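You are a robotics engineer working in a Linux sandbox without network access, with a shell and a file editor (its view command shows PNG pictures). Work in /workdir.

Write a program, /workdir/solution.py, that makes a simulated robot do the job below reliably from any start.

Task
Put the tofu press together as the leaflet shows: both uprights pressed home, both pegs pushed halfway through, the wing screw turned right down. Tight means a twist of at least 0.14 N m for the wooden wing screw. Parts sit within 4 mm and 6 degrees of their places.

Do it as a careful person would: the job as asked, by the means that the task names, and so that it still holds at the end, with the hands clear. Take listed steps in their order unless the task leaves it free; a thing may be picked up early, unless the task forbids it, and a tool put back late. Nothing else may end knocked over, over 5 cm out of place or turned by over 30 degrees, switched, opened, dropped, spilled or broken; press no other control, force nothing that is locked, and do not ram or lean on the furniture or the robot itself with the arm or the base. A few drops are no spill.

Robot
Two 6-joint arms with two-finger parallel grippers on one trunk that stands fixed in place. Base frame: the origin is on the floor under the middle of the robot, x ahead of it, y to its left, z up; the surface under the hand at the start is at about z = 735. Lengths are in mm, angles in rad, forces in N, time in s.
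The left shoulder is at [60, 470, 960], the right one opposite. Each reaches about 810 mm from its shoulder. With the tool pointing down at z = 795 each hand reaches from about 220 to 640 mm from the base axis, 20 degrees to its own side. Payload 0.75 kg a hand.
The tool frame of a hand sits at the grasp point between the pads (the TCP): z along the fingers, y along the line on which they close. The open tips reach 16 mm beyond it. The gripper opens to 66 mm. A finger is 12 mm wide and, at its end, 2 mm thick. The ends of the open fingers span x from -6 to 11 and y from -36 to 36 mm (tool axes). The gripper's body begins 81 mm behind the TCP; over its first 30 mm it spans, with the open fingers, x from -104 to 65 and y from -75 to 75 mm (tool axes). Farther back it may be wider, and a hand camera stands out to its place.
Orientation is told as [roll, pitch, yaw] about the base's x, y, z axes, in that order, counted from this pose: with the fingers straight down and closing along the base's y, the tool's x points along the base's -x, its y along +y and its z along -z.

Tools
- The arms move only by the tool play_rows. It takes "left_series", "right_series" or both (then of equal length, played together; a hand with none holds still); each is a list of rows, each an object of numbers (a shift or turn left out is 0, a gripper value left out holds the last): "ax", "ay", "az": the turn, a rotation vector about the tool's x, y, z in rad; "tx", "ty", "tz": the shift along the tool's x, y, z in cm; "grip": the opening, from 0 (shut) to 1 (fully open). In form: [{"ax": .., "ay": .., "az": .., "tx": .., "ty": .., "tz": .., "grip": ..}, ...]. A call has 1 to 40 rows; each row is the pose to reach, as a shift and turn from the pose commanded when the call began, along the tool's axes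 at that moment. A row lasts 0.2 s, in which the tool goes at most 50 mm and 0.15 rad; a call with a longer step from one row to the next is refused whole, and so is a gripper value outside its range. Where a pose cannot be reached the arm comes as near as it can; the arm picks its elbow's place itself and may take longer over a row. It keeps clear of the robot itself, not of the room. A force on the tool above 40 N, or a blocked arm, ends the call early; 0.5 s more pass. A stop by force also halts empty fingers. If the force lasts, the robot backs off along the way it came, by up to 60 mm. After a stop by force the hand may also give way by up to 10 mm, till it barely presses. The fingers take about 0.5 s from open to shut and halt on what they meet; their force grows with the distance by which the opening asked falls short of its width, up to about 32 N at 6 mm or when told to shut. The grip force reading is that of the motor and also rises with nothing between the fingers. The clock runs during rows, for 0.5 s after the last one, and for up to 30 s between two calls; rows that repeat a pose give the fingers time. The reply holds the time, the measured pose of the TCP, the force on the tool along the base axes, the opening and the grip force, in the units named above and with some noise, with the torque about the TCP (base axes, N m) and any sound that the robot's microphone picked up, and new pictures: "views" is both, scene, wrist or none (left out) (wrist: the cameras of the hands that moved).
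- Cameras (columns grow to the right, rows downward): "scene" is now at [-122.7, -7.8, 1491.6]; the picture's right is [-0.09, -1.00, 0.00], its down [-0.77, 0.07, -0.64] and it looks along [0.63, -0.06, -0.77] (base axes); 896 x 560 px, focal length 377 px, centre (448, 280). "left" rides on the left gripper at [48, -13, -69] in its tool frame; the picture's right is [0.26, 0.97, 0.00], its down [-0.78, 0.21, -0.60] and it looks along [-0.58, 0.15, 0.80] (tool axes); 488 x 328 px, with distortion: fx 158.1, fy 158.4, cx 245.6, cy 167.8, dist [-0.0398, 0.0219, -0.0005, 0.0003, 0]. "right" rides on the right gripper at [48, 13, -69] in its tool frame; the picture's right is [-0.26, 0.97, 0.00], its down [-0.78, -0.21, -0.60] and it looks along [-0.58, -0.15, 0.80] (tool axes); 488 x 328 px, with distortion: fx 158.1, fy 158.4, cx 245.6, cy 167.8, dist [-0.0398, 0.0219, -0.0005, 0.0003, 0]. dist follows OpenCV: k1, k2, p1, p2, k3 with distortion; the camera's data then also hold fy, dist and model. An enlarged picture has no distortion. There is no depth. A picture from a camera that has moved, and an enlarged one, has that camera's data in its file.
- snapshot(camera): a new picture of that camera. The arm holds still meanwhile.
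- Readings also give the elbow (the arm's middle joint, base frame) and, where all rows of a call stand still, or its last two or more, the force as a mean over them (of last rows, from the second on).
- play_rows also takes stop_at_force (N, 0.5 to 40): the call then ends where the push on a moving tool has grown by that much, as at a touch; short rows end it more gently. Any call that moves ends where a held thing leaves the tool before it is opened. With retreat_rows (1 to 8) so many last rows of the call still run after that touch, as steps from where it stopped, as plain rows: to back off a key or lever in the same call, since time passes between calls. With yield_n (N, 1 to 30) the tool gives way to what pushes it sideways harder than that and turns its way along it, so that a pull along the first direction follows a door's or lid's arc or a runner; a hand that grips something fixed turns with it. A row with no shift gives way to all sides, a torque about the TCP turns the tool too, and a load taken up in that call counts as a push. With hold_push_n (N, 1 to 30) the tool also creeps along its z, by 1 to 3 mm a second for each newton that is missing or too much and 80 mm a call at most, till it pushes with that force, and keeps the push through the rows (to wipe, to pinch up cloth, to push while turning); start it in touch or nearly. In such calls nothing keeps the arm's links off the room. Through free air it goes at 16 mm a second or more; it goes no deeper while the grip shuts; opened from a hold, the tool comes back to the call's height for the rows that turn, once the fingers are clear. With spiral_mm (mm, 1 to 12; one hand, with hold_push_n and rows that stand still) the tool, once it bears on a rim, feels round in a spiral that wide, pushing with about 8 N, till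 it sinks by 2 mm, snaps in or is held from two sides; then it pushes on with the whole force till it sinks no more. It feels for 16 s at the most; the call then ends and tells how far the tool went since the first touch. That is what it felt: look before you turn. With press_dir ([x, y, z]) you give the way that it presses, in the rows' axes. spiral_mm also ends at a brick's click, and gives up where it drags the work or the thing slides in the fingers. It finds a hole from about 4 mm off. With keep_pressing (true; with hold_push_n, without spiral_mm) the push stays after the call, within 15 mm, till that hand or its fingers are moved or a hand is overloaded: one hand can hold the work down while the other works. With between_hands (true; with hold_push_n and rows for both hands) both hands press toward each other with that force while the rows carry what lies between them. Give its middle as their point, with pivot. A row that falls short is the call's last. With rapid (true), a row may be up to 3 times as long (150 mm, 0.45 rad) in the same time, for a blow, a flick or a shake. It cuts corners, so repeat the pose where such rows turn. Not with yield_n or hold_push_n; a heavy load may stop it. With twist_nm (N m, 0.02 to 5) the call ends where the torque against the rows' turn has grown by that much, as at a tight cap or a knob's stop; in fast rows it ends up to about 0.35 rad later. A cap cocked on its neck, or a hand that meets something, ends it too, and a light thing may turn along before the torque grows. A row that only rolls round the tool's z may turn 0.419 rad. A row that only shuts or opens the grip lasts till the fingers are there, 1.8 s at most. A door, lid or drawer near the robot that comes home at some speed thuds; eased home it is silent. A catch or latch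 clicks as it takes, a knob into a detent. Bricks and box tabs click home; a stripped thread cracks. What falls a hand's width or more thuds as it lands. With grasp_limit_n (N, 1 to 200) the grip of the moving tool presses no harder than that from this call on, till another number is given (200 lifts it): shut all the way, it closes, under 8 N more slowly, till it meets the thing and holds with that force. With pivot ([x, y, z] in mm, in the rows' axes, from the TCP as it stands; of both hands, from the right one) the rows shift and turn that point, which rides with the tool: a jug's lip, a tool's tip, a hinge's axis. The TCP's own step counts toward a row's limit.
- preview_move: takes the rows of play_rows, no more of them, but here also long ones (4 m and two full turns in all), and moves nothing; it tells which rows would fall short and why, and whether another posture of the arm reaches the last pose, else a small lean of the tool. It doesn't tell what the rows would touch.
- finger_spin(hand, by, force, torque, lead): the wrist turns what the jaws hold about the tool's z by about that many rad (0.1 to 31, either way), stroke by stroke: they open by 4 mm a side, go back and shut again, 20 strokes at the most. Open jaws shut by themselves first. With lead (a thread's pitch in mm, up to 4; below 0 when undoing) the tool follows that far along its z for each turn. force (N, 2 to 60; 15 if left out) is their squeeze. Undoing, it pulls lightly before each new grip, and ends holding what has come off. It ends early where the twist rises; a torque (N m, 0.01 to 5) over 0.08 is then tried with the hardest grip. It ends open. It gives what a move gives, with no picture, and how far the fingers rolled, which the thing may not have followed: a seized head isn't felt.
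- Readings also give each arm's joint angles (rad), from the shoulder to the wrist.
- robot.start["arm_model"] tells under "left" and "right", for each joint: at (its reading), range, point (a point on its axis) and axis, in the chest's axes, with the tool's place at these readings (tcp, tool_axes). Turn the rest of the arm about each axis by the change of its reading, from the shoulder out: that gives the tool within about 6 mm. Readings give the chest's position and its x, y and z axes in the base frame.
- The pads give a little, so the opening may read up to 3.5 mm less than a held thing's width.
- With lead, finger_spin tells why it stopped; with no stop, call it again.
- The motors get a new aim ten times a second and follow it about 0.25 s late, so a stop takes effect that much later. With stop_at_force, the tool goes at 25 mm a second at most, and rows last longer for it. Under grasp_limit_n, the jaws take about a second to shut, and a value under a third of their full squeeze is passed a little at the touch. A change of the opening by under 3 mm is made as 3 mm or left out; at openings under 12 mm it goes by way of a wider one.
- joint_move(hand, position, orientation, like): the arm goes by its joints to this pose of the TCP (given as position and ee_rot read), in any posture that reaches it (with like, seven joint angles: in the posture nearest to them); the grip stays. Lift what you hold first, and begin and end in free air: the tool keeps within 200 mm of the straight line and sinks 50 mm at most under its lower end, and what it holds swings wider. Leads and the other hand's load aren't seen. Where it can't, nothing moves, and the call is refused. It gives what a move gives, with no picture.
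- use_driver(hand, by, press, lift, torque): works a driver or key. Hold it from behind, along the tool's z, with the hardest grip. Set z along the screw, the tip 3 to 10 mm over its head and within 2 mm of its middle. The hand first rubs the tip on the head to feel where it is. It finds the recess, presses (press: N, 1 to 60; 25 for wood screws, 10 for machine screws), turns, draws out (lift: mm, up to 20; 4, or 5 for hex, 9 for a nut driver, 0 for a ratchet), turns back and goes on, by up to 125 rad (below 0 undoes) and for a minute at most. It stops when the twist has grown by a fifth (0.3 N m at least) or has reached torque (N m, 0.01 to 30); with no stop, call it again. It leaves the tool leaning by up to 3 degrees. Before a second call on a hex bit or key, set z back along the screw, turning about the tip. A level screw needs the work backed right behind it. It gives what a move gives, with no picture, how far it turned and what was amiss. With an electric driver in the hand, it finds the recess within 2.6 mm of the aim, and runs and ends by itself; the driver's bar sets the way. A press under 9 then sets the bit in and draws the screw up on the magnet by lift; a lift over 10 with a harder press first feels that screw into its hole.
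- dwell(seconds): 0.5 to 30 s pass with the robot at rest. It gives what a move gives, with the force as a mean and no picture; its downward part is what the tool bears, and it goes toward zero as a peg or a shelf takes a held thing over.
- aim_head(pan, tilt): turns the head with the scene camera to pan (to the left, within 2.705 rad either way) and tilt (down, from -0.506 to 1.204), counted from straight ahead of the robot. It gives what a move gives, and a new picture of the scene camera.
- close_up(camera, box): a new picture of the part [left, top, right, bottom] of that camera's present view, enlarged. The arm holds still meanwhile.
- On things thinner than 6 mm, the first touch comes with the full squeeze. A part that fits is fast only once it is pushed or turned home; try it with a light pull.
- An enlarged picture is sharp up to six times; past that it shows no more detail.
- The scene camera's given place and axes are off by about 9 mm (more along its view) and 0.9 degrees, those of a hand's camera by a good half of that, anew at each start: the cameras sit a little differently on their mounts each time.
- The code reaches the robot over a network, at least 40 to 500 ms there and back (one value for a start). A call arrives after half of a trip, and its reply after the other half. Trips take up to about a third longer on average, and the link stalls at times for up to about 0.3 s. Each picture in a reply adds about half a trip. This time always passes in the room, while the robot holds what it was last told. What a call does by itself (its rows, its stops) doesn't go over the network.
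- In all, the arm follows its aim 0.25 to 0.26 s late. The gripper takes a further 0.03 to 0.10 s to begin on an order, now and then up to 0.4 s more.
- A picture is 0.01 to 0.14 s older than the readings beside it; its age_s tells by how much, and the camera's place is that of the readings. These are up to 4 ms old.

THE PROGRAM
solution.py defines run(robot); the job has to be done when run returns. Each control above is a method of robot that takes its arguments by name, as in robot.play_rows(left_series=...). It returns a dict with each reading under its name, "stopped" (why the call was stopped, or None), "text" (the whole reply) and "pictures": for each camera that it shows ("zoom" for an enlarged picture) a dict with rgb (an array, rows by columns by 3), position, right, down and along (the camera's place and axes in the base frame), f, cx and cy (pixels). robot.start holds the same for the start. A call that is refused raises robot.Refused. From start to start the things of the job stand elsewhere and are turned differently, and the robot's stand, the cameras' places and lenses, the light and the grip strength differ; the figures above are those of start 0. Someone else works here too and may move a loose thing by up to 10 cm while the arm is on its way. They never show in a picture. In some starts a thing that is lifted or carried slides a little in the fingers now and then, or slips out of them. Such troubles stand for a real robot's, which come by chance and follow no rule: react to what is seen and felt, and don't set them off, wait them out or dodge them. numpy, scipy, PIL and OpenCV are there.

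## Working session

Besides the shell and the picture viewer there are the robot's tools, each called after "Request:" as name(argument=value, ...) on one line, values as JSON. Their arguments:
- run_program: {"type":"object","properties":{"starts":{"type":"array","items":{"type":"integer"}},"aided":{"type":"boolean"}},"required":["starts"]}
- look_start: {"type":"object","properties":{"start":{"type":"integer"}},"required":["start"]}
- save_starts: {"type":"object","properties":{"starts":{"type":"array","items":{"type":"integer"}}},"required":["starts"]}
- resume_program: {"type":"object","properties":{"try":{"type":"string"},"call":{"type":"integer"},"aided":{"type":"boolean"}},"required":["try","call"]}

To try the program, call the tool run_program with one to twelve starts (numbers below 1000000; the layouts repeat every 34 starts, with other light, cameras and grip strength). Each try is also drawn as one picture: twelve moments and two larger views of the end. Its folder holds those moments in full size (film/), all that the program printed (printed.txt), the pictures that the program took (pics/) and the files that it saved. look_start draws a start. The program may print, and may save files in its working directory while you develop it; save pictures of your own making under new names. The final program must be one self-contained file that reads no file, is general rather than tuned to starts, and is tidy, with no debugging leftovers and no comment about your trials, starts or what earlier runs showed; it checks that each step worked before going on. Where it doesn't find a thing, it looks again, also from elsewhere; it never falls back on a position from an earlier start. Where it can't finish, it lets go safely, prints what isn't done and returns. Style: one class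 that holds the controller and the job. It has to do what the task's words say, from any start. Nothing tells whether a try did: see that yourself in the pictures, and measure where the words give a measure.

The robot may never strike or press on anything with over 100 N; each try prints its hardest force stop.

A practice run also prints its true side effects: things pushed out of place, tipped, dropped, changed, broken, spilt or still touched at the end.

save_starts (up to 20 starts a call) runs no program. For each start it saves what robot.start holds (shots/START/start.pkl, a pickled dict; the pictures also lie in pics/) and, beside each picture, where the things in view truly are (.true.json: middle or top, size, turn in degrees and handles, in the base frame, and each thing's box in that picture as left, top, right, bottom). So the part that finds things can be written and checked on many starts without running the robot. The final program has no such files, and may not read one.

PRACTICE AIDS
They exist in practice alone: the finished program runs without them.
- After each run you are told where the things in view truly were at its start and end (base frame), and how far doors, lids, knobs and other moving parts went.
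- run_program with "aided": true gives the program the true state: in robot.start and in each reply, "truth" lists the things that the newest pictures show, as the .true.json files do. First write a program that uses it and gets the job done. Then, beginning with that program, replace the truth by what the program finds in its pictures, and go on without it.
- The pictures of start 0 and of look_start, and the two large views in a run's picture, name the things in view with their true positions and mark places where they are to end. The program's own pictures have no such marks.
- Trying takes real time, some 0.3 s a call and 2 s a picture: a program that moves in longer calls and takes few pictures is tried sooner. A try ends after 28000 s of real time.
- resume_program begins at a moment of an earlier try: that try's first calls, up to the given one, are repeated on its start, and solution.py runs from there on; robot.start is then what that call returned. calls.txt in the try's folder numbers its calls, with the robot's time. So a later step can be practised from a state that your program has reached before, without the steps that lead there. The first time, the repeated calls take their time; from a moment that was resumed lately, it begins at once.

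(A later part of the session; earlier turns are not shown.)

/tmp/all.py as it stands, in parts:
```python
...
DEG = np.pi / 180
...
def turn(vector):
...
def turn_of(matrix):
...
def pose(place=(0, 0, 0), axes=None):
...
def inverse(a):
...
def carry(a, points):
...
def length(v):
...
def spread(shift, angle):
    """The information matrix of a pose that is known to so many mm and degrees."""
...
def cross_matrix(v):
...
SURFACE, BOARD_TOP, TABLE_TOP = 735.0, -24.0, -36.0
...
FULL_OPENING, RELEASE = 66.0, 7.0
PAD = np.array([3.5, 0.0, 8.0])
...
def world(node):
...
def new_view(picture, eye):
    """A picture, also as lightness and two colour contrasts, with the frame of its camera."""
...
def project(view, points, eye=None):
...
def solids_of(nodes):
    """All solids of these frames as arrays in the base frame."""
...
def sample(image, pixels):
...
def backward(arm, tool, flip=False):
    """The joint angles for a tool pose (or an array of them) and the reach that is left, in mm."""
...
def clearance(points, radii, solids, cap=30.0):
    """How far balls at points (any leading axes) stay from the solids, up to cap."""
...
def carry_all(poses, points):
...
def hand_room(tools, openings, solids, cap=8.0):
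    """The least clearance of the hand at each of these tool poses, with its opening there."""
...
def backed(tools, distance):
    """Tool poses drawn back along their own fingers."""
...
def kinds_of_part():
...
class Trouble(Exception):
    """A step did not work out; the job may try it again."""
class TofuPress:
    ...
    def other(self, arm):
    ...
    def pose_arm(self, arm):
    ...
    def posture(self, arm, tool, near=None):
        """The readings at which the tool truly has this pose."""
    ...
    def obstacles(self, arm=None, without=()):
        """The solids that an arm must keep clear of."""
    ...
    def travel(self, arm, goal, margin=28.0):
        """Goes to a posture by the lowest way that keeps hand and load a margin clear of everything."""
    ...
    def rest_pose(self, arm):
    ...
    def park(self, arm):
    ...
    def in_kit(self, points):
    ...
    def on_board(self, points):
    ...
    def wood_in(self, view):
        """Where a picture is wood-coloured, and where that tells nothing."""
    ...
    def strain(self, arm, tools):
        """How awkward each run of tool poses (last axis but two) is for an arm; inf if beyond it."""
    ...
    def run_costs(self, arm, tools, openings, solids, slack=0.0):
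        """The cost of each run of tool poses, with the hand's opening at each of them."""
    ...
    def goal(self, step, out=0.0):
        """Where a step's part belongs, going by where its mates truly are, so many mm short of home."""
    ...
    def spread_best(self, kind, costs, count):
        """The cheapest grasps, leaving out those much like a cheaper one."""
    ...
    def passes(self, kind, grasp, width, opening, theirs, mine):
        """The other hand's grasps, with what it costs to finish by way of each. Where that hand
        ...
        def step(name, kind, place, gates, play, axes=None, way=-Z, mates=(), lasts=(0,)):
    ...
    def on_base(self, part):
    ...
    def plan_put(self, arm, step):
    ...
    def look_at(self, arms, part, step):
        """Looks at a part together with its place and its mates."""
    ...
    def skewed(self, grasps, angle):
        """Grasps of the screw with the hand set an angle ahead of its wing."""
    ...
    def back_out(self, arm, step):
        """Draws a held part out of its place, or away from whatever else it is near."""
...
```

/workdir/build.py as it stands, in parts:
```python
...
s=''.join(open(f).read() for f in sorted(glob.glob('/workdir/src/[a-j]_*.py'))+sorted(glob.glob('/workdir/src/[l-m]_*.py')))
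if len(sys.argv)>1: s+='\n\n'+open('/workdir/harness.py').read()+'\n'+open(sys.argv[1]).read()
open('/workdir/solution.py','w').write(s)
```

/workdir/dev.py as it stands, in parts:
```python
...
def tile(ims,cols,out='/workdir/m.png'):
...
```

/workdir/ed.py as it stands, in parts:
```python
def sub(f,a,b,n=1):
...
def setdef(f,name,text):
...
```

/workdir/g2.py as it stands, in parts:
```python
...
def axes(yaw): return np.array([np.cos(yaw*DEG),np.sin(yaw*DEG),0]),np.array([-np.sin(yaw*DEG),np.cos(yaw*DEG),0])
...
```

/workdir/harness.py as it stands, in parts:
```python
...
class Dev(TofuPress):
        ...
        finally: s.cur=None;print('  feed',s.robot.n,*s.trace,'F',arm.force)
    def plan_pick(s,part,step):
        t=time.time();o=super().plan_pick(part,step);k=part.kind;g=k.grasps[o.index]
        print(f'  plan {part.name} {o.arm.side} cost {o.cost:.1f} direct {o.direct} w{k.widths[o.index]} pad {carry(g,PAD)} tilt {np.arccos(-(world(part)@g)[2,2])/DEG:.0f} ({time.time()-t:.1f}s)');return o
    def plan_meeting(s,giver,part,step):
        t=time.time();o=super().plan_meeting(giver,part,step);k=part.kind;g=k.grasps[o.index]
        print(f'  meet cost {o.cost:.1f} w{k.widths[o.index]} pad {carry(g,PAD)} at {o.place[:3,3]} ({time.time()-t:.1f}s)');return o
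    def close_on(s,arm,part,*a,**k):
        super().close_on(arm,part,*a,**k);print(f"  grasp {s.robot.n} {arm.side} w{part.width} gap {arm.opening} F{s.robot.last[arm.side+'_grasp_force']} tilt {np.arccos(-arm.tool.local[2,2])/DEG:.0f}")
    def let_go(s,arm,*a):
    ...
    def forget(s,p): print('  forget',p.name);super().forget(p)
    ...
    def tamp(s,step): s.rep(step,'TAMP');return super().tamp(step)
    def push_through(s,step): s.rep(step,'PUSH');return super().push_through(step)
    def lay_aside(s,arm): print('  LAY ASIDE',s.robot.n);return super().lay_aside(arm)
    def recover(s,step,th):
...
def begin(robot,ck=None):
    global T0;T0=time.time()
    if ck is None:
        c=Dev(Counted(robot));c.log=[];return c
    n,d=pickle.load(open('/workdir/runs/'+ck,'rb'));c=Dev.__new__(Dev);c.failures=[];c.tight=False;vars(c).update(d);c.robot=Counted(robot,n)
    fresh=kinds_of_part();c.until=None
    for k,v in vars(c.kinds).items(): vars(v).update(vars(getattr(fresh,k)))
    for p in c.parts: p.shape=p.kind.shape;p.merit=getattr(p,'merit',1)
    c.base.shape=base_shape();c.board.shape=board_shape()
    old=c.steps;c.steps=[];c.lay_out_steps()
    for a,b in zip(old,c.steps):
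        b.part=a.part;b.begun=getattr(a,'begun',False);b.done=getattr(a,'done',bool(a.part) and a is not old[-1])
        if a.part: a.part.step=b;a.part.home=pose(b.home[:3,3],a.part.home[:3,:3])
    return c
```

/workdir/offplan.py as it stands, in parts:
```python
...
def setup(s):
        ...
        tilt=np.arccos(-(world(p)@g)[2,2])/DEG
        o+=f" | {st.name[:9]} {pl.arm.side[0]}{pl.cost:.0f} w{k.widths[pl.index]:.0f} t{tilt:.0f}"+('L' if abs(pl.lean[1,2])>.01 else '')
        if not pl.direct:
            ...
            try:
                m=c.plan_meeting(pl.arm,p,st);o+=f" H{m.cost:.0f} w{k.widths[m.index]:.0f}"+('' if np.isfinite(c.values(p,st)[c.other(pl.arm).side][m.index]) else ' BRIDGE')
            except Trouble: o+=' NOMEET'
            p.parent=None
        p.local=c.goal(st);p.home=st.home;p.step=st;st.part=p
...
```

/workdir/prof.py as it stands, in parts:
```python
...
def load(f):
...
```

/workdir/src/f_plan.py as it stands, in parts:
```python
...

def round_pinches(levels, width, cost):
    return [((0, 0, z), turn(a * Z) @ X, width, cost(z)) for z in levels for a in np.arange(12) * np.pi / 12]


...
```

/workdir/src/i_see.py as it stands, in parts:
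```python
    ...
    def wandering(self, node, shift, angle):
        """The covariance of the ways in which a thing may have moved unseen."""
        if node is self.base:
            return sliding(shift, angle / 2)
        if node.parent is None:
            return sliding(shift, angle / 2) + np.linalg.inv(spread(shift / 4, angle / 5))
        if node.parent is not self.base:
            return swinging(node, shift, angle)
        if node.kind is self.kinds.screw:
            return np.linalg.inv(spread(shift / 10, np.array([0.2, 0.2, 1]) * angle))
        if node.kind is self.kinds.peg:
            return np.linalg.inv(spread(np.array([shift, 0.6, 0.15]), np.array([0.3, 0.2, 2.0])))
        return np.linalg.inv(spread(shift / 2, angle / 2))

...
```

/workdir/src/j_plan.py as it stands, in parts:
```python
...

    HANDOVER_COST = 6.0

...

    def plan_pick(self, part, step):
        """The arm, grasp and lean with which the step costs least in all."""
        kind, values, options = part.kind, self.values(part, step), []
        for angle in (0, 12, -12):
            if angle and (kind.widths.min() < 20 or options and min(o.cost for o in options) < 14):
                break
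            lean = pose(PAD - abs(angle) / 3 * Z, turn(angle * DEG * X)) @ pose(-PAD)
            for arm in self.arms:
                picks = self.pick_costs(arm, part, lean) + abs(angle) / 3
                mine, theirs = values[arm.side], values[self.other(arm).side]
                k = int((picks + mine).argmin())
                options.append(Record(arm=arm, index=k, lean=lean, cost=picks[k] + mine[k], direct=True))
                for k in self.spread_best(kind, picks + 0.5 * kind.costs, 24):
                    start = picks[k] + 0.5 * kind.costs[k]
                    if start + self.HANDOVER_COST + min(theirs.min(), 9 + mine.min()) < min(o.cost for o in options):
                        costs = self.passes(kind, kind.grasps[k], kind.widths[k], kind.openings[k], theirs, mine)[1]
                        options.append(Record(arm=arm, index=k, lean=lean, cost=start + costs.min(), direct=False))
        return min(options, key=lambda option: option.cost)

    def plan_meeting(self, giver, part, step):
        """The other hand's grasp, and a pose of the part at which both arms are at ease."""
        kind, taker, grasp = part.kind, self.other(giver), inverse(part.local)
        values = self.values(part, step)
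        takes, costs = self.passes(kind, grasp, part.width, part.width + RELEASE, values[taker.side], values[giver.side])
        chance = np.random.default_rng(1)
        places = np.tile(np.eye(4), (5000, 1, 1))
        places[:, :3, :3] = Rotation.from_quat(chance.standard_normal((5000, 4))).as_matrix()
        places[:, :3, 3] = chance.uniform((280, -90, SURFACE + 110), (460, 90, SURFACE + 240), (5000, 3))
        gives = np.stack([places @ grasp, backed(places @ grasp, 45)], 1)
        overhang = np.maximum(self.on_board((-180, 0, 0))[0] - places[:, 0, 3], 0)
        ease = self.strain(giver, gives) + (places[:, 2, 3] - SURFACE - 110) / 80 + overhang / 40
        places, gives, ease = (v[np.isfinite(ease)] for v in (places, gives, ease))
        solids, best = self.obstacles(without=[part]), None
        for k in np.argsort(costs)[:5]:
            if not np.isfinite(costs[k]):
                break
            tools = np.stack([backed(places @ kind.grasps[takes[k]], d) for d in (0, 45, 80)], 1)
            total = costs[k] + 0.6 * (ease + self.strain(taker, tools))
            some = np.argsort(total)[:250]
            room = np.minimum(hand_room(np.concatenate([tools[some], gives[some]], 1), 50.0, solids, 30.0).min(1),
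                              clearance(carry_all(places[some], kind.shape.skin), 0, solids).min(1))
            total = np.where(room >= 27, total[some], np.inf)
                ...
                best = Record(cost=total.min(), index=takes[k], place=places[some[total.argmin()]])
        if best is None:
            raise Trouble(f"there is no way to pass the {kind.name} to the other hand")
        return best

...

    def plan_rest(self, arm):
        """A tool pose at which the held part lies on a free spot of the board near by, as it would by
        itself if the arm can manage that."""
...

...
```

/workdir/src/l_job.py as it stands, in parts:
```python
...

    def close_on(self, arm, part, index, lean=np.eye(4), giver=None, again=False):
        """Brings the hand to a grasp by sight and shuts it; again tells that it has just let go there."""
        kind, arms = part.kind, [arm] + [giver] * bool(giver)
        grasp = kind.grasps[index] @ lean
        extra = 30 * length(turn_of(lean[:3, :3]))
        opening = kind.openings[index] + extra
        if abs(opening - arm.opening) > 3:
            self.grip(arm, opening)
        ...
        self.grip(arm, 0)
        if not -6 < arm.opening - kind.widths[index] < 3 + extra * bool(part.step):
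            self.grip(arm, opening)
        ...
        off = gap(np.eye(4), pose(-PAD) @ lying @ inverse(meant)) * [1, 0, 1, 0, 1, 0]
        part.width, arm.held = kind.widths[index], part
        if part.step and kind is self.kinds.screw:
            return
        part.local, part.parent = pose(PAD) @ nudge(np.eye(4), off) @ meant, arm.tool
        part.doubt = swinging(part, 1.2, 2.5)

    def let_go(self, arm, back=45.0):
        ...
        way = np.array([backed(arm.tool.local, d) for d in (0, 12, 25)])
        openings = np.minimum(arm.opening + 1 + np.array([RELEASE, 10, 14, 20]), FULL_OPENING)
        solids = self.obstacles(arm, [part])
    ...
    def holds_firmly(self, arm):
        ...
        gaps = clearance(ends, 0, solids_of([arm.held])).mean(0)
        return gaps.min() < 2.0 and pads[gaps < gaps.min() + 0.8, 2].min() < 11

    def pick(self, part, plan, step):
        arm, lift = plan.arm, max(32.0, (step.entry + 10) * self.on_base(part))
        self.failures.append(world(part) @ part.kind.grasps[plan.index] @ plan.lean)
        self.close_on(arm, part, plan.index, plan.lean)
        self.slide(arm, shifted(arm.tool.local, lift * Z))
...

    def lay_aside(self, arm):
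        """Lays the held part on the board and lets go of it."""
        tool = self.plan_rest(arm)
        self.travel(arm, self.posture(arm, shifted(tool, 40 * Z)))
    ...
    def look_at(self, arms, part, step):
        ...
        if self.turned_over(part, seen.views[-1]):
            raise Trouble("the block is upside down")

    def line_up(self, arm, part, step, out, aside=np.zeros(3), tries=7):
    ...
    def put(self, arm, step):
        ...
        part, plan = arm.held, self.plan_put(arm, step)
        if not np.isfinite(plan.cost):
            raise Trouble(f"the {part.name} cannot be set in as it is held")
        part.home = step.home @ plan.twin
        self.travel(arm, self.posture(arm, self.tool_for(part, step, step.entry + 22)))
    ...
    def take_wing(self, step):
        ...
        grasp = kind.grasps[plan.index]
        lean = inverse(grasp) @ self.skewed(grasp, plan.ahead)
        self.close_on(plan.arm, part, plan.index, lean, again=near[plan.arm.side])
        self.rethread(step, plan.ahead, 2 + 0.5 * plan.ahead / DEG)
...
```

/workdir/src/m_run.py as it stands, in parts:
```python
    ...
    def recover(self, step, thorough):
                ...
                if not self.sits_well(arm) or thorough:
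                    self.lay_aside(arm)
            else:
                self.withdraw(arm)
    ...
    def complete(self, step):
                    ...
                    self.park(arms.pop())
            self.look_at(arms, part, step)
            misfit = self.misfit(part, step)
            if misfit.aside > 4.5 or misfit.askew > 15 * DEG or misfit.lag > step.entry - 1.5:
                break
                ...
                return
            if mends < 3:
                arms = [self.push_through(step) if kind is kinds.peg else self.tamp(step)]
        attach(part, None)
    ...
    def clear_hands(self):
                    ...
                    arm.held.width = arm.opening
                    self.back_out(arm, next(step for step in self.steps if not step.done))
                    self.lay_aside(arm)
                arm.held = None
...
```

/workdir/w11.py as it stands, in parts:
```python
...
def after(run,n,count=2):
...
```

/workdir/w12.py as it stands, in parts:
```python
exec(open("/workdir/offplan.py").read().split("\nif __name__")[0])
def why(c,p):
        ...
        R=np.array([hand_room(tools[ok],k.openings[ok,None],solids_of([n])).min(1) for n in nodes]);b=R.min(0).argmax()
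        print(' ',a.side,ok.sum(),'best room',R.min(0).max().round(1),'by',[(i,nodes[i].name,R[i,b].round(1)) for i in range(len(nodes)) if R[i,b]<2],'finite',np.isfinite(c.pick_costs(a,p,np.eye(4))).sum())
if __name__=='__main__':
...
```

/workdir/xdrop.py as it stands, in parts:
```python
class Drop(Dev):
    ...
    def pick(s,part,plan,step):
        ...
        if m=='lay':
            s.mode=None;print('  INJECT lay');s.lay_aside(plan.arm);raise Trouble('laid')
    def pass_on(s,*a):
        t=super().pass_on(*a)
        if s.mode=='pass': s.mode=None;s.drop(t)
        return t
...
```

```bash
cd /workdir; rm -rf /tmp/src_bak4; cp -r src /tmp/src_bak4; cat > /tmp/e1.py <<'E'
from ed import *
# ---- planning
setdef('j','pick_costs','''
    def pick_costs(self, arm, part, way):
        """What it costs to take a part by each grasp; those like one that has failed cost more."""
        kind = part.kind
        at = world(part) @ kind.grasps @ way.lean
        tools = np.stack([at, backed(at, 18), backed(at, 40), pose(30 * Z) @ at], 1)
        costs = self.run_costs(arm, tools, opening_for(kind, way)[:, None], self.obstacles(without=[part]), way.slack)
        for failed in self.failures:
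            costs += 2.5 * (np.linalg.norm((at - failed) * [40, 40, 40, 1], axis=(1, 2)) < 28)
        return costs + way.cost
''')
setdef('j','plan_pick','''
    def plan_pick(self, part, step):
        """The arm, grasp and manner with which the step costs least in all. At worst the part is taken
        only to be laid down again where it is handier."""
        kind, values, options = part.kind, self.values(part, step), []
        for way in MANNERS:
            if options and min(o.cost for o in options) < 10 + way.cost or way.angle and kind.widths.min() < 20:
                continue
            for arm in self.arms:
                picks = self.pick_costs(arm, part, way)
                mine, theirs = values[arm.side], values[self.other(arm).side]
                for costs in (picks + mine, picks + 0.5 * kind.costs + self.RELAY_COST):
                    options.append(Record(arm=arm, index=int(costs.argmin()), way=way, cost=costs.min(), direct=True))
                for k in self.spread_best(kind, picks + 0.5 * kind.costs, 24):
                    start = picks[k] + 0.5 * kind.costs[k]
                    if start + self.HANDOVER_COST + min(theirs.min(), 9 + mine.min()) < min(o.cost for o in options):
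                        costs = self.passes(kind, kind.grasps[k], kind.widths[k], kind.openings[k], theirs, mine)[1]
                        options.append(Record(arm=arm, index=k, way=way, cost=start + costs.min(), direct=False))
        return min(options, key=lambda option: option.cost)
''')
sub('j','HANDOVER_COST = 6.0','HANDOVER_COST, RELAY_COST = 6.0, 32.0')
sub('j','''"""The other hand's grasp, and a pose of the part at which both arms are at ease."""''','''"""The other hand's grasp, and a pose of the part at which both arms are at ease; or None."""''')
sub('j','''        if best is None:
            raise Trouble(f"there is no way to pass the {kind.name} to the other hand")
        return best''','''        return best''')
setdef('j','plan_rest','''
    def plan_rest(self, arm, step):
        """A tool pose at which the held part lies on a free spot of the board, as it would by itself if
        the arm can manage that, and from which the step can be done."""
        part, chance, count = arm.held, np.random.default_rng(3), 6000
        rests, twins = (np.array(turns)[chance.integers(len(turns), size=count), :3, :3]
                        for turns in (part.kind.rests, part.kind.twins))
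        tilts = chance.standard_normal((count, 3)) * chance.choice((0, 0, 0.25, 0.7), (count, 1))
        middles = np.array([carry(inverse(self.board.local), world(part)[:3, 3]), (-150, 0, 0)])
        spots = chance.choice(middles, count) + chance.standard_normal((count, 3)) * chance.choice((40, 150), (count, 1))
        places = np.tile(np.eye(4), (count, 1, 1))
        places[:, :3, :3] = turn(chance.uniform(-np.pi, np.pi, (count, 1)) * Z) @ turn(tilts) @ rests @ twins
        places[:, :3, 3] = self.on_board(np.clip(spots, (-165, -390, BOARD_TOP), (60, 390, BOARD_TOP)))
        places[:, 2, 3] += 1.0 - (places[:, 2, :3] @ part.shape.skin.T).min(1)
        tools, solids = places @ inverse(part.local), self.obstacles(without=[part])
        runs = np.stack([tools, backed(tools, 30), pose(40 * Z) @ tools], 1)
        costs = self.run_costs(arm, runs, part.width + RELEASE, solids, 1.0) + 20 * np.linalg.norm(tilts, axis=1)
        some = np.nonzero(np.isfinite(costs))[0]
        if not len(some):
            raise Trouble(f"there is no room to lay the {part.name} down")
        room = clearance(carry_all(pose(25 * Z) @ places[some], part.shape.skin[::2]), 0, solids, 25.0).min(1)
        costs = costs[some] - room + np.abs(backward(arm, tools[some])[0] - arm.q).sum(1)
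        grasp, best = part.local, (np.inf, None)
        for k in np.argsort(costs)[:25]:
            if best[0] > costs[k] + 0.5 * self.RELAY_COST:
                part.local = inverse(arm.tool.local) @ places[some[k]]
                best = min(best, (costs[k] + min(self.plan_pick(part, step).cost, 50), some[k]))
        part.local = grasp
        return tools[best[1]]
''')
sub('f','''def round_pinches(''','''def manner(angle=0.0, short=0.0, play=np.inf, slack=0.0, cost=0.0):
    """A way to take a grasp: with the hand leaning along the line on which it closes, so many mm short,
    opened by no more than play beyond the width, and with some slack in its clearance."""
    lean = pose(PAD - short * Z, turn(angle * X)) @ pose(-PAD)
    return Record(angle=abs(angle), lean=lean, play=play, slack=slack, cost=cost)


MANNERS = [manner(), manner(12 * DEG, 4, cost=4), manner(-12 * DEG, 4, cost=4),
           manner(play=8, cost=4), manner(short=4, play=8, slack=0.8, cost=6)]


def opening_for(kind, way):
    """How far the fingers open to take each of a kind's grasps in this manner."""
    return np.minimum(np.minimum(kind.openings, kind.widths + way.play) + 30 * way.angle, FULL_OPENING)


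def round_pinches(''')
# ---- taking
sub('l','def close_on(self, arm, part, index, lean=np.eye(4), giver=None, again=False):','def close_on(self, arm, part, index, way=MANNERS[0], giver=None, again=False):')
sub('l','''        grasp = kind.grasps[index] @ lean
        extra = 30 * length(turn_of(lean[:3, :3]))
        opening = kind.openings[index] + extra
''','''        grasp, opening = kind.grasps[index] @ way.lean, opening_for(kind, way)[index]
''')
sub('l','< 3 + extra * bool(part.step):','< 3 + 30 * way.angle * bool(part.step):')
sub('l','part.width, arm.held = kind.widths[index], part','part.width, part.widest, arm.held = kind.widths[index], opening_for(kind, manner(way.angle))[index], part')
sub('l','np.array([RELEASE, 10, 14, 20]), FULL_OPENING)','np.array([RELEASE, 10, 14, 20]), part.widest)')
sub('l','pads[gaps < gaps.min() + 0.8, 2].min() < 11','pads[gaps < gaps.min() + 0.8, 2].min() < (11 if arm.held.width > 9 else 13)')
sub('l','@ plan.lean)\n        self.close_on(arm, part, plan.index, plan.lean)','@ plan.way.lean)\n        self.close_on(arm, part, plan.index, plan.way)')
setdef('l','pass_on','''
    def pass_on(self, giver, step):
        """Passes the held part to the other hand or, failing that, lays it down. Tells who holds it."""
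        part, taker = giver.held, self.other(giver)
        meeting = self.plan_meeting(giver, part, step)
        if meeting is None:
            self.lay_aside(giver, step)
            return None
        self.travel(giver, self.posture(giver, meeting.place @ inverse(part.local)))
        self.close_on(taker, part, meeting.index, giver=giver)
        self.let_go(giver)
        self.park(giver)
        return taker
''')
setdef('l','fetch','''
    def take_up(self, step):
        """Picks up the handiest part for this step, though first one that lies on the base."""
        options = [(self.plan_pick(part, step), part) for part in self.parts
                   if part.kind is step.kind and not part.step]
        options = [(plan.cost - 50 * self.on_base(part), plan, part) for plan, part in options]
        cost, plan, part = min(options, key=lambda option: option[0], default=(np.inf, None, None))
        if not np.isfinite(cost):
            for _, _, part in options:
                self.forget(part)
            raise Trouble(f"no {step.kind.name} is in sight that could be taken")
        self.park(self.other(plan.arm))
        self.pick(part, plan, step)
        return plan.arm if plan.direct else self.pass_on(plan.arm, step)

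    def fetch(self, step):
        """Gets a part for this step into a hand that can set it in."""
        arm = next((arm for arm in self.arms if arm.held), None)
        for _ in range(6):
            if arm is None:
                arm = self.take_up(step)
            elif np.isfinite(self.plan_put(arm, step).cost):
                return arm
            else:
                arm = self.pass_on(arm, step)
        raise Trouble(f"no hand gets a good hold of the {step.kind.name}")
''')
sub('l','def lay_aside(self, arm):','def lay_aside(self, arm, step):')
sub('l','tool = self.plan_rest(arm)','tool = self.plan_rest(arm, step)')
sub('l','''        if not np.isfinite(plan.cost):
            raise Trouble(f"the {part.name} cannot be set in as it is held")
''','')
sub('l','''        lean = inverse(grasp) @ self.skewed(grasp, plan.ahead)
        self.close_on(plan.arm, part, plan.index, lean, again=near[plan.arm.side])''','''        way = manner(plan.ahead)
        way.lean = inverse(grasp) @ self.skewed(grasp, plan.ahead)
        self.close_on(plan.arm, part, plan.index, way, again=near[plan.arm.side])''')
sub('l','''            raise Trouble("the block is upside down")''','''            raise Trouble("the block is upside down")
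        return seen''')
sub('m','''                    self.lay_aside(arm)
            else:''','''                    self.lay_aside(arm, step)
            else:''')
sub('m','''                    self.back_out(arm, next(step for step in self.steps if not step.done))
                    self.lay_aside(arm)''','''                    step = next(step for step in self.steps if not step.done)
                    self.back_out(arm, step)
                    self.lay_aside(arm, step)''')
sub('m','''            self.look_at(arms, part, step)
            misfit = self.misfit(part, step)
''','''            if self.look_at(arms, part, step).share(part) < 0.62 and arms:
                raise Trouble(f"the {part.name} is not clearly seen in its place")
            misfit = self.misfit(part, step)
''')
sub('m','''            if mends < 3:
                arms = [self.push_through(step) if kind is kinds.peg else self.tamp(step)]''','''            if mends < 3 and (kind is kinds.peg or misfit.lag > -2):
                arms = [self.push_through(step) if kind is kinds.peg else self.tamp(step)]
            elif arms:
                self.park(arms.pop())''')
# ---- seeing
setdef('d','swinging','''
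def pivoting(part, pivot, shifts, angles):
    """The covariance of a part that may have shifted, or turned about a point, in its parent's axes."""
    lever = np.eye(6)
    lever[:3, 3:] = -cross_matrix(part.local[:3, 3] - pivot)
    return lever @ np.diag(np.r_[shifts, np.array(angles) * DEG] ** 2) @ lever.T


def swinging(part, shift, angle):
    """The covariance of a held part that may have slid between the pads, or swung about them."""
    return pivoting(part, PAD, (shift, 0.7, shift), (1.5, angle, 1.5))
''')
sub('i','''        return np.linalg.inv(spread(shift / 2, angle / 2))''','''        if node.kind is self.kinds.long:
            foot = node.local[:3, 3] * [1, 1, 0]
            return pivoting(node, foot, np.array([0.1, 0.1, 0.2]) * shift, np.array([0.1, 0.5, 0.05]) * angle)
        return np.linalg.inv(spread(shift / 2, angle / 2))''')
sub('harness.py','def lay_aside(s,arm): print(\'  LAY ASIDE\',s.robot.n);return super().lay_aside(arm)','def lay_aside(s,*a): print(\'  LAY ASIDE\',s.robot.n);s.quiet=True;super().lay_aside(*a);s.quiet=False')
sub('harness.py',"        print(f'  plan {part.name} {o.arm.side} cost {o.cost:.1f}","        if not getattr(s,'quiet',0): print(f'  plan {part.name} {o.arm.side} cost {o.cost:.1f} way {o.way.cost}")
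sub('harness.py',"({time.time()-t:.1f}s)');return o\n    def plan_meeting","({time.time()-t:.1f}s)')\n        return o\n    def plan_meeting")
sub('harness.py',"o=super().plan_meeting(giver,part,step);k=part.kind;g=k.grasps[o.index]","o=super().plan_meeting(giver,part,step)\n        if o is None: print('  no meeting');return o\n        k=part.kind;g=k.grasps[o.index]")
sub('harness.py',"for p in c.parts: p.shape=p.kind.shape;","for p in c.parts: p.shape=p.kind.shape;p.widest=getattr(p,'widest',66);")
sub('xdrop.py',"s.lay_aside(plan.arm)","s.lay_aside(plan.arm,step)")
sub('xdrop.py',"if s.mode=='pass':","if s.mode=='pass' and t:")
sub('offplan.py',"('L' if abs(pl.lean[1,2])>.01 else '')","(f' M{MANNERS.index(pl.way) if 0 else pl.way.cost}' if pl.way.cost else '')")
sub('offplan.py',"m=c.plan_meeting(pl.arm,p,st);o+=","m=c.plan_meeting(pl.arm,p,st)\n                if m is None: raise Trouble\n                o+=")
E
PYTHONPATH=. python3 /tmp/e1.py; export OMP_NUM_THREADS=1 OPENBLAS_NUM_THREADS=1; (python3 offplan.py 8 14 12 7 > /tmp/p0.txt &  python3 offplan.py 17 27 20 5 > /tmp/p1.txt; wait) 2>&1 | tail -5; cat /tmp/p0.txt /tmp/p1.txt | sort -n | awk -F'|' '{o=$1; for(i=2;i<=NF;i++){ if ($i ~ /inf|NOMEET|M[46]|\?|[lr](1[5-9]|[2-9][0-9]) /) o=o "|" $i}; print o}' | cut -c1-200
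```

```text
5 [490.0, -30.0] 
7 [590.0, -30.0] | beam r15 w44 t40 M4 
8 [490.0, -30.0] | wing scre r15 w18 t15 M4 H8 w15 25
12 [590.0, 20.0] | plate r33 w22 t50 | block r33 w44 t40 | beam r17 w44 t40 M4 H12 w44 
14 [540.0, -80.0] | wing scre r10 w28 t16 M6 22
17 [490.0, -30.0] | wing scre r14 w18 t15 M4 H8 w15 25
20 [540.0, -80.0] | right upr l13 w24 t40 M4 H8 w32 
27 [490.0, 20.0] | wing scre r13 w18 t15 M4 H8 w15 29
```

```bash
cd /workdir; export OMP_NUM_THREADS=1 OPENBLAS_NUM_THREADS=1; cat > w14.py <<'E'
exec(open("/workdir/w12.py").read().split("\nif __name__")[0])
def chain(c,p,st):
    o=''
    for _ in range(3):
        t0=time.time();pl=c.plan_pick(p,st);k=p.kind;a=pl.arm;g=k.grasps[pl.index]@pl.way.lean
        o+=f' pick {a.side[0]}{pl.cost:.0f} M{pl.way.cost} w{k.widths[pl.index]:.0f} t{np.arccos(np.clip(-(world(p)@g)[2,2],-1,1))/DEG:.0f}'
        if not np.isfinite(pl.cost): break
        a.q=backward(a,pose(30*Z)@world(p)@g)[0];c.pose_arm(a);p.local=inverse(g);p.parent=a.tool;p.width=k.widths[pl.index];a.held=p
        if pl.direct and np.isfinite(c.plan_put(a,st).cost): o+=' PUT';break
        m=c.plan_meeting(a,p,st)
        if m: o+=f' MEET {m.cost:.0f}';break
        tool=c.plan_rest(a,st);p.local=tool@p.local;p.parent=None;a.held=None
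        o+=f' REST {np.round(carry(inverse(c.base.local),p.local[:3,3]))} z{p.local[2,2]:.2f} ({time.time()-t0:.0f}s)'
    for a in c.arms: a.held=None;a.q=backward(a,c.rest_pose(a))[0];c.pose_arm(a)
    p.parent=None;return o
def upto(c,name):
    for st in c.steps:
        ps=[p for p in c.parts if p.kind is st.kind and not p.step]
        if st.name==name: return ps,st
        p=ps[0];p.local=c.goal(st);p.home=st.home;p.step=st;st.part=p
if __name__=='__main__':
    for n in ('plate','block'):
        c,B=setup(12);ps,st=upto(c,n);print(n,chain(c,ps[0],st))
    for n in ('left upright','right upright'):
        c,B=setup(5);ps,st=upto(c,n);p=ps[0];p.local=pose((253.5,234,753.7),np.c_[Z,-X,-Y]);print(n,chain(c,p,st))
        p.local=pose((253.5,234,753.7),np.c_[X,Z,-Y]);print(n,chain(c,p,st))
    for n in ('left peg','right peg'):
        for yaw in (0,50,90):
            c,B=setup(1);ps,st=upto(c,n);p=ps[0];p.local=pose(c.in_kit((-150,-100 if yaw else 40,-20)),turn(yaw*DEG*Z)@turn(np.pi/2*Y)@turn(.1*Z));print(n,chain(c,p,st))
    for roll in (15,30,-30,60,90):
        c,B=setup(8);ps,st=upto(c,'wing screw');p=ps[0];p.local=p.local@pose(axes=turn(roll*DEG*Z));print('screw',roll,chain(c,p,st))
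E
python3 w14.py; grep "upright" tab.txt | head -0; python3 - <<'E'
import json
for s in (5,8,17):
  for t in json.load(open(f'/workdir/shots/{s}/pics/000_scene.true.json'))['things']:
    if 'upright' in t['name'] and s==5 or 'screw' in t['name']: print(s,t)
E
```

```text
plate  pick r33 M0.0 w22 t50 REST [-165.  -73.   -4.] z1.00 (20s) pick l10 M0.0 w22 t40 PUT
block  pick r33 M0.0 w44 t40 REST [-165. -106.    5.] z1.00 (19s) pick l4 M0.0 w44 t40 PUT
left upright  pick l9 M6 w18 t10 PUT
left upright  pick l9 M6 w24 t10 PUT
right upright  pick r11 M6 w18 t40 PUT
right upright  pick r11 M6 w24 t40 PUT
left peg  pick linf M0.0 w8 t90
left peg  pick linf M0.0 w8 t90
left peg  pick linf M0.0 w8 t90
right peg  pick linf M0.0 w8 t90
right peg  pick linf M0.0 w8 t90
right peg  pick linf M0.0 w8 t90
screw 15  pick r15 M4 w18 t15 MEET 8
screw 30  pick r15 M4 w18 t15 MEET 8
screw -30  pick r15 M4 w18 t15 MEET 8
screw 60  pick r2 M0.0 w15 t30 PUT
screw 90  pick r2 M0.0 w15 t2 PUT
5 {'name': 'press upright', 'centre': [328.0, 423.0, 760.0], 'size': [26.0, 32.0, 142.0], 'yaw': 93.0, 'tilt': 90, 'foot_top_z': [747.0, 773.0], 'box': [299, 200, 356, 236]}
5 {'name': 'press upright', 'centre': [255.0, 233.0, 754.0], 'size': [26.0, 32.0, 142.0], 'yaw': -180.0, 'tilt': 90, 'foot_top_z': [735.0, 773.0], 'box': [363, 247, 423, 268]}
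5 {'name': 'wooden wing screw', 'centre': [466.0, -447.0, 762.0], 'size': [54.0, 28.0, 71.0], 'yaw': 66.0, 'tilt': 103, 'foot_top_z': [740.0, 784.0], 'box': [672, 225, 683, 246]}
8 {'name': 'wooden wing screw', 'centre': [381.0, -501.0, 749.0], 'size': [54.0, 28.0, 71.0], 'yaw': 101.0, 'tilt': 88, 'foot_top_z': [726.0, 771.0], 'box': [614, 224, 638, 249]}
17 {'name': 'wooden wing screw', 'centre': [313.0, -499.0, 749.0], 'size': [54.0, 28.0, 71.0], 'yaw': 92.0, 'tilt': 88, 'foot_top_z': [726.0, 771.0], 'box': [695, 314, 723, 351]}
```

```bash
cd /workdir; export OMP_NUM_THREADS=1 OPENBLAS_NUM_THREADS=1; sed -i 's/manner(short=4, play=8, slack=0.8, cost=6)/manner(short=4.5, play=8, slack=1.2, cost=6)/' src/f_plan.py; cat > w15.py <<'E'
exec(open("/workdir/w14.py").read().split("\nif __name__")[0])
for n in ('left peg','right peg'):
    for yaw in (0,50,90):
        c,B=setup(1);ps,st=upto(c,n);p=ps[0];p.local=pose(c.in_kit((-150,-100 if yaw else 40,-20)),turn(yaw*DEG*Z)@turn(np.pi/2*Y)@turn(.1*Z));print(n,chain(c,p,st))
n,d=pickle.load(open('/workdir/runs/031_start141/ck_34.pkl','rb'));u=[p for p in d['parts'] if p.name=='upright'][1];K=inverse(d['base'].local)@u.local;print(K)
for n in ('left upright','right upright'):
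    c,B=setup(5);ps,st=upto(c,n);p=min(ps,key=lambda p:p.local[0,3]) ;p.local=c.base.local@K;print(n,chain(c,p,st))
E
python3 w15.py
```

```text
left peg  pick l11 M6 w8 t6 PUT
left peg  pick r17 M6 w8 t6 MEET 9
left peg  pick r17 M6 w8 t6 MEET 9
right peg  pick l17 M6 w8 t6 MEET 9
right peg  pick r12 M6 w8 t6 PUT
right peg  pick r12 M6 w8 t6 PUT
[[   0.89   -0.46    0.   -235.56]
 [   0.     -0.     -1.    263.4 ]
 [   0.46    0.89   -0.    -17.29]
 [   0.      0.      0.      1.  ]]
left upright  pick linf M0.0 w32 t90
right upright  pick linf M0.0 w32 t90
```

```bash
cd /workdir; export OMP_NUM_THREADS=1 OPENBLAS_NUM_THREADS=1; cat > w15.py <<'E'
exec(open("/workdir/w14.py").read().split("\nif __name__")[0])
n,d=pickle.load(open('/workdir/runs/031_start141/ck_34.pkl','rb'));u=[p for p in d['parts'] if p.name=='upright'][1];K=inverse(d['base'].local)@u.local
c,B=setup(5);ps,st=upto(c,'left upright');p=min(ps,key=lambda p:p.local[0,3]) ;p.local=c.base.local@K
k=p.kind;a=c.arms[0]
for way in MANNERS:
    at=world(p)@k.grasps@way.lean;tools=np.stack([at,backed(at,18),backed(at,40),pose(30*Z)@at],1);s=c.strain(a,tools);ok=np.nonzero(np.isfinite(s))[0]
    nodes=[c.trunk,c.table,c.board];R=np.array([hand_room(tools[ok],opening_for(k,way)[ok,None],solids_of([n])).min(1) for n in nodes])
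    print(way.cost,len(ok))
    for b in np.argsort(-R.min(0))[:3]: print('  ',R[:,b],k.widths[ok[b]],carry(k.grasps[ok[b]],PAD),at[ok[b],:3,2],at[ok[b],:3,0])
    for b in np.argsort(-R[1:].min(0))[:1]: print('  *',R[:,b],k.widths[ok[b]],carry(k.grasps[ok[b]],PAD),at[ok[b],:3,2],at[ok[b],:3,0])
E
python3 w15.py
```

```text
0.0 252
   [-8.24 -4.59 -1.43] 32.0 [ 0.  0. -6.] [ 0.22  0.87 -0.44] [ 0.4  -0.5  -0.77]
   [-9.11 -4.15 -0.8 ] 32.0 [ 0.  0. 10.] [ 0.23 -0.86 -0.45] [ 0.39  0.5  -0.77]
   [-9.18 -4.12 -0.75] 32.0 [ 0.  0. -6.] [ 0.23 -0.86 -0.45] [ 0.39  0.5  -0.77]
  * [-34.3    1.27   8.  ] 24.0 [ 0.  0. 38.] [ 0.46  0.   -0.89] [ 0. -1. -0.]
4 237
   [5.   3.08 8.  ] 32.0 [  0.   0. -38.] [ 0.1  -0.75 -0.66] [ 0.35  0.65 -0.68]
   [5.06 3.05 8.  ] 32.0 [  0.   0. -22.] [ 0.1  -0.75 -0.66] [ 0.35  0.65 -0.68]
   [5.13 3.01 8.  ] 32.0 [ 0.  0. -6.] [ 0.1  -0.75 -0.66] [ 0.35  0.65 -0.68]
  * [-13.99   7.78   8.  ] 24.0 [ 0.  0. 38.] [ 0.26  0.   -0.97] [-0.  1.  0.]
4 208
   [-0.22  4.8   7.93] 24.0 [ 0.  0. 60.] [ 0.16 -0.63 -0.76] [-0.29 -0.77  0.57]
   [-0.43  3.69  8.  ] 32.0 [ 0.  0. 10.] [ 0.16 -0.63 -0.76] [-0.29 -0.77  0.57]
   [-0.49  3.73  8.  ] 32.0 [ 0.  0. -6.] [ 0.16 -0.63 -0.76] [-0.29 -0.77  0.57]
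  * [-6.57  5.58  7.79] 24.0 [ 0.  0. 60.] [ 0.2  -0.49 -0.85] [-0.22 -0.87  0.44]
4 252
   [-8.24 -4.59 -1.43] 32.0 [ 0.  0. -6.] [ 0.22  0.87 -0.44] [ 0.4  -0.5  -0.77]
   [-9.11 -4.15 -0.8 ] 32.0 [ 0.  0. 10.] [ 0.23 -0.86 -0.45] [ 0.39  0.5  -0.77]
   [-9.18 -4.12 -0.75] 32.0 [ 0.  0. -6.] [ 0.23 -0.86 -0.45] [ 0.39  0.5  -0.77]
  * [-34.3    3.09   7.29] 24.0 [ 0.  0. 38.] [ 0.46  0.   -0.89] [ 0. -1. -0.]
6 249
   [-10.15  -2.14   1.41] 32.0 [ 0.  0. 10.] [ 0.23 -0.86 -0.45] [ 0.39  0.5  -0.77]
   [-10.22  -2.11   1.46] 32.0 [ 0.  0. -6.] [ 0.23 -0.86 -0.45] [ 0.39  0.5  -0.77]
   [-10.35  -2.04   1.57] 32.0 [  0.   0. -38.] [ 0.23 -0.86 -0.45] [ 0.39  0.5  -0.77]
  * [-36.35   7.1    8.  ] 24.0 [ 0.  0. 38.] [ 0.46  0.   -0.89] [ 0. -1. -0.]
```

View /workdir/runs/031_start141/film.png

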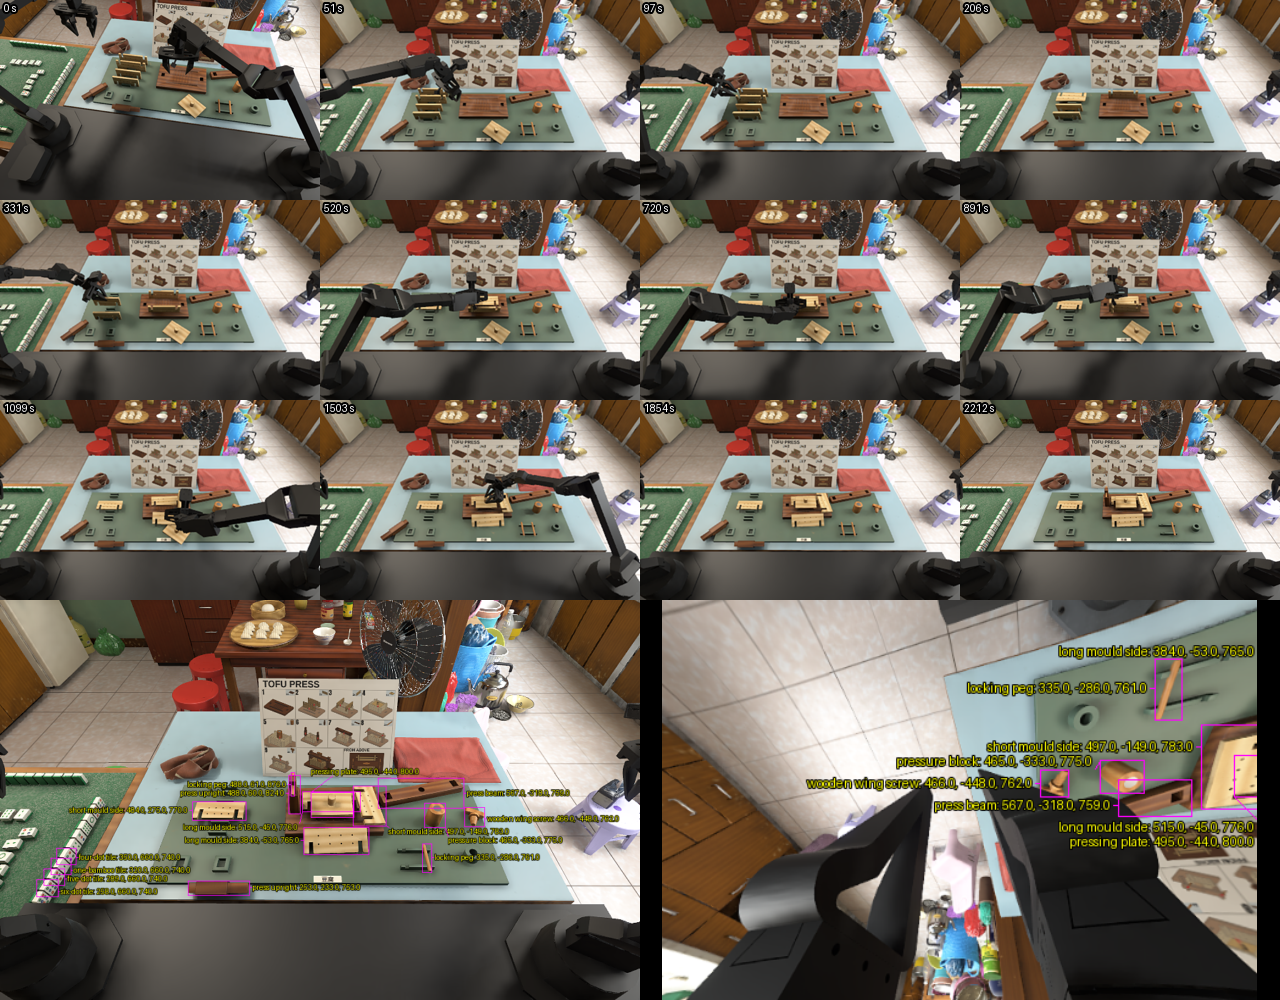

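```bash
cd /workdir; export OMP_NUM_THREADS=1 OPENBLAS_NUM_THREADS=1; cat > /tmp/e2.py <<'E'
from ed import *
sub('j',' < 10 + way.cost or way.angle and kind.widths.min() < 20:',' < 10 + way.cost:')
sub('j','        return costs + way.cost\n','        return np.where((kind.widths > 23) | (way.angle == 0), costs + way.cost, np.inf)\n')
sub('l','        part.doubt = swinging(part, 1.2, 2.5)\n','        part.doubt = pivoting(part, PAD, (1.2, 0.7, 1.2), (1.5 + 0.4 * way.angle / DEG, 2.5, 1.5))\n')
E
PYTHONPATH=. python3 /tmp/e2.py; cat > w15.py <<'E'
exec(open("/workdir/w14.py").read().split("\nif __name__")[0])
n,d=pickle.load(open('/workdir/runs/031_start141/ck_34.pkl','rb'));u=[p for p in d['parts'] if p.name=='upright'][1];K=inverse(d['base'].local)@u.local
for n in ('left upright','right upright'):
    c,B=setup(5);ps,st=upto(c,n);p=min(ps,key=lambda p:p.local[0,3]) ;p.local=c.base.local@K;print(n,chain(c,p,st))
E
python3 w15.py
cat > w16.py <<'E'
exec(open('/workdir/w11.py').read().split("\nif __name__")[0])
def state(run,n):
    c=ck(f'{run}/ck_{n}.pkl');fresh=kinds_of_part()
    for k,v in vars(c.kinds).items(): vars(v).update(vars(getattr(fresh,k)))
    for a in c.arms:
        if a.held: c.forget(a.held);a.held=None
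        a.q=backward(a,c.rest_pose(a))[0];c.pose_arm(a)
    c.failures=[];return c
def masked(c,v,*a):
    w,k=c.wood_in(v,*a);im=v.rgb[...,::-1].astype(float)*.55;im[...,2]+=w*110*~k;im[k]=im[k]*.6+[60,0,0];return cv2.resize(im.clip(0,255).astype(np.uint8),None,fx=.6,fy=.6,interpolation=cv2.INTER_AREA)
if __name__=='__main__':
    ims=[]
    for run,n in (('031_start137',88),('031_start147',90),('031_start138',34)):
        c=state(run,n)
        for k,p in after(run,n if n>34 else 3):
            v=new_view(p,c.head);ims.append(masked(c,v))
    tile(ims,2)
E
python3 w16.py
```

```text
left upright  pick l9 M4 w24 t41 PUT
right upright  pick r11 M4 w24 t41 PUT
357 357
231 231
430 430
```

View /workdir/m.png

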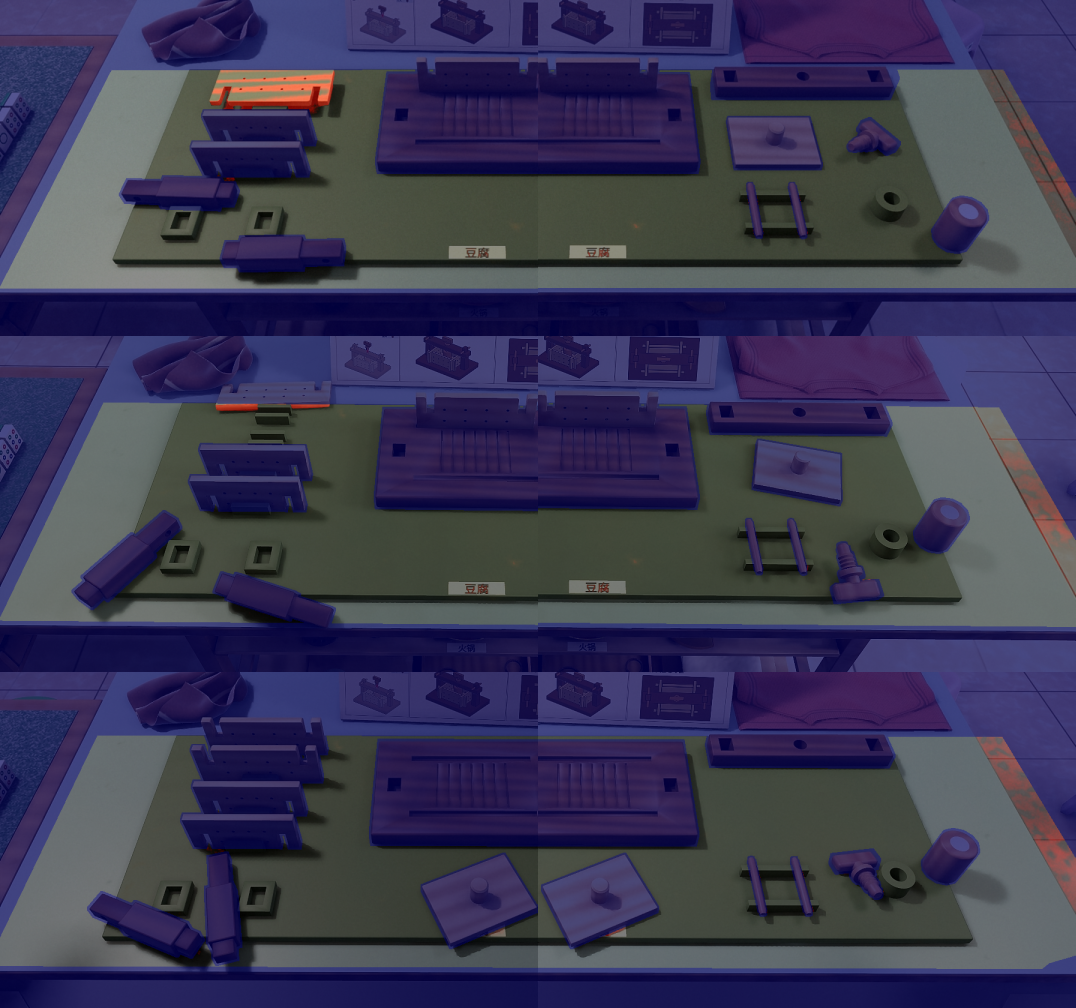

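```bash
cd /workdir; export OMP_NUM_THREADS=1 OPENBLAS_NUM_THREADS=1; cat > w17.py <<'E'
exec(open('/workdir/w16.py').read().split("\nif __name__")[0])
for d in sorted(glob.glob('runs/025*')+glob.glob('runs/03*')+glob.glob('runs/029*')):
    run=d[5:];f=sorted(glob.glob(d+'/ck_*.pkl'),key=lambda s:int(s.split('_')[-1][:-4]))
    if not f: continue
    try: c=state(run,int(f[0].split('_')[-1][:-4]))
    except Exception as e: continue
    import io,contextlib
    with contextlib.redirect_stdout(io.StringIO()): vs=[new_view(p,c.head) for k,p in after(run,2)]
    def S(v,P):
        px=project(v,P)[0];px=px[((px>0)&(px<v.size)).all(1)];return sample(v.image,px),sample(v.smooth,px)
    g=lambda *r:np.mgrid[r].reshape(3,-1).T.astype(float)
    o=run
    t=np.vstack([S(v,c.on_board(g(slice(-240,110,10),slice(480*s,570*s,10*s),slice(-36,-35))))[0] for v,s in zip(vs,(1,-1))]);o+=f' table {np.percentile(t[:,1],[30,90])} {np.percentile(t[:,2],[30,90])} L{np.percentile(t[:,0],90):.2f}'
    t=S(vs[0],c.on_board(g(slice(-200,-100,10),slice(-50,200,10),slice(-24,-23))))[0];o+=f' board {np.median(t,0)}'
    t=S(vs[0],c.on_board(g(slice(-80,80,6),slice(-50,130,6),slice(0,1))))[0];o+=f' base {np.median(t,0)} {np.percentile(t[:,1],8):.2f}'
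    t,r=S(vs[0],c.on_board(g(slice(-85,-29,55),slice(240,360,4),slice(36,37))));i=np.argsort(t[:,2])[len(t)//8];o+=f' pale {t[i]} {r[i].round()}'
    print(o)
E
python3 w17.py 2>&1 | cut -c1-200
```

```text
029_start106 table [-0.15 -0.06] [-0.09 -0.05] L5.56 board [ 5.03 -0.15  0.08] base [4.8  0.57 0.5 ] 0.44 pale [5.5  0.11 0.26] [248. 231. 187.]
029_start109 table [-0.16  0.3 ] [-0.08  0.37] L5.60 board [ 5.05 -0.13  0.14] base [4.84 0.61 0.56] 0.46 pale [5.56 0.01 0.25] [255. 253. 202.]
029_start112 table [-0.14 -0.02] [-0.08  0.05] L5.58 board [ 5.04 -0.09  0.19] base [4.83 0.64 0.59] 0.52 pale [5.53 0.04 0.34] [255. 248. 183.]
029_start114 table [-0.14 -0.09] [-0.08 -0.04] L5.37 board [ 4.87 -0.14  0.11] base [4.72 0.6  0.53] 0.49 pale [5.37 0.23 0.38] [232. 199. 149.]
030_start106 table [-0.15 -0.07] [-0.09 -0.04] L5.56 board [ 5.03 -0.15  0.08] base [4.8  0.57 0.5 ] 0.44 pale [5.51 0.1  0.25] [248. 233. 190.]
030_start109 table [-0.16  0.31] [-0.08  0.37] L5.60 board [ 5.06 -0.13  0.14] base [4.84 0.61 0.56] 0.46 pale [5.56 0.01 0.25] [255. 254. 202.]
030_start132 table [-0.11 -0.03] [0.   0.08] L5.45 board [ 4.9  -0.08  0.23] base [4.71 0.62 0.61] 0.51 pale [5.42 0.2  0.43] [244. 215. 152.]
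030_start135 table [-0.2  -0.15] [-0.12 -0.11] L5.55 board [ 4.96 -0.21  0.04] base [4.78 0.52 0.45] 0.40 pale [5.48 0.08 0.25] [237. 226. 184.]
031_start137 table [-0.12 -0.06] [-0.03  0.01] L5.59 board [ 5.05 -0.11  0.18] base [4.84 0.61 0.58] 0.48 pale [5.54 0.03 0.3 ] [254. 250. 190.]
031_start138 table [-0.11 -0.05] [-0.08 -0.03] L5.44 board [ 4.93 -0.09  0.12] base [4.66 0.61 0.51] 0.48 pale [5.41 0.13 0.3 ] [227. 208. 164.]
031_start141 table [-0.16 -0.08] [-0.08 -0.  ] L5.47 board [ 4.93 -0.13  0.14] base [4.77 0.58 0.53] 0.47 pale [5.43 0.21 0.39] [247. 215. 159.]
031_start147 table [-0.12 -0.09] [-0.02  0.01] L5.45 board [ 4.96 -0.14  0.17] base [4.81 0.57 0.6 ] 0.49 pale [ 5.43 -0.01  0.23] [216. 218. 175.]
```

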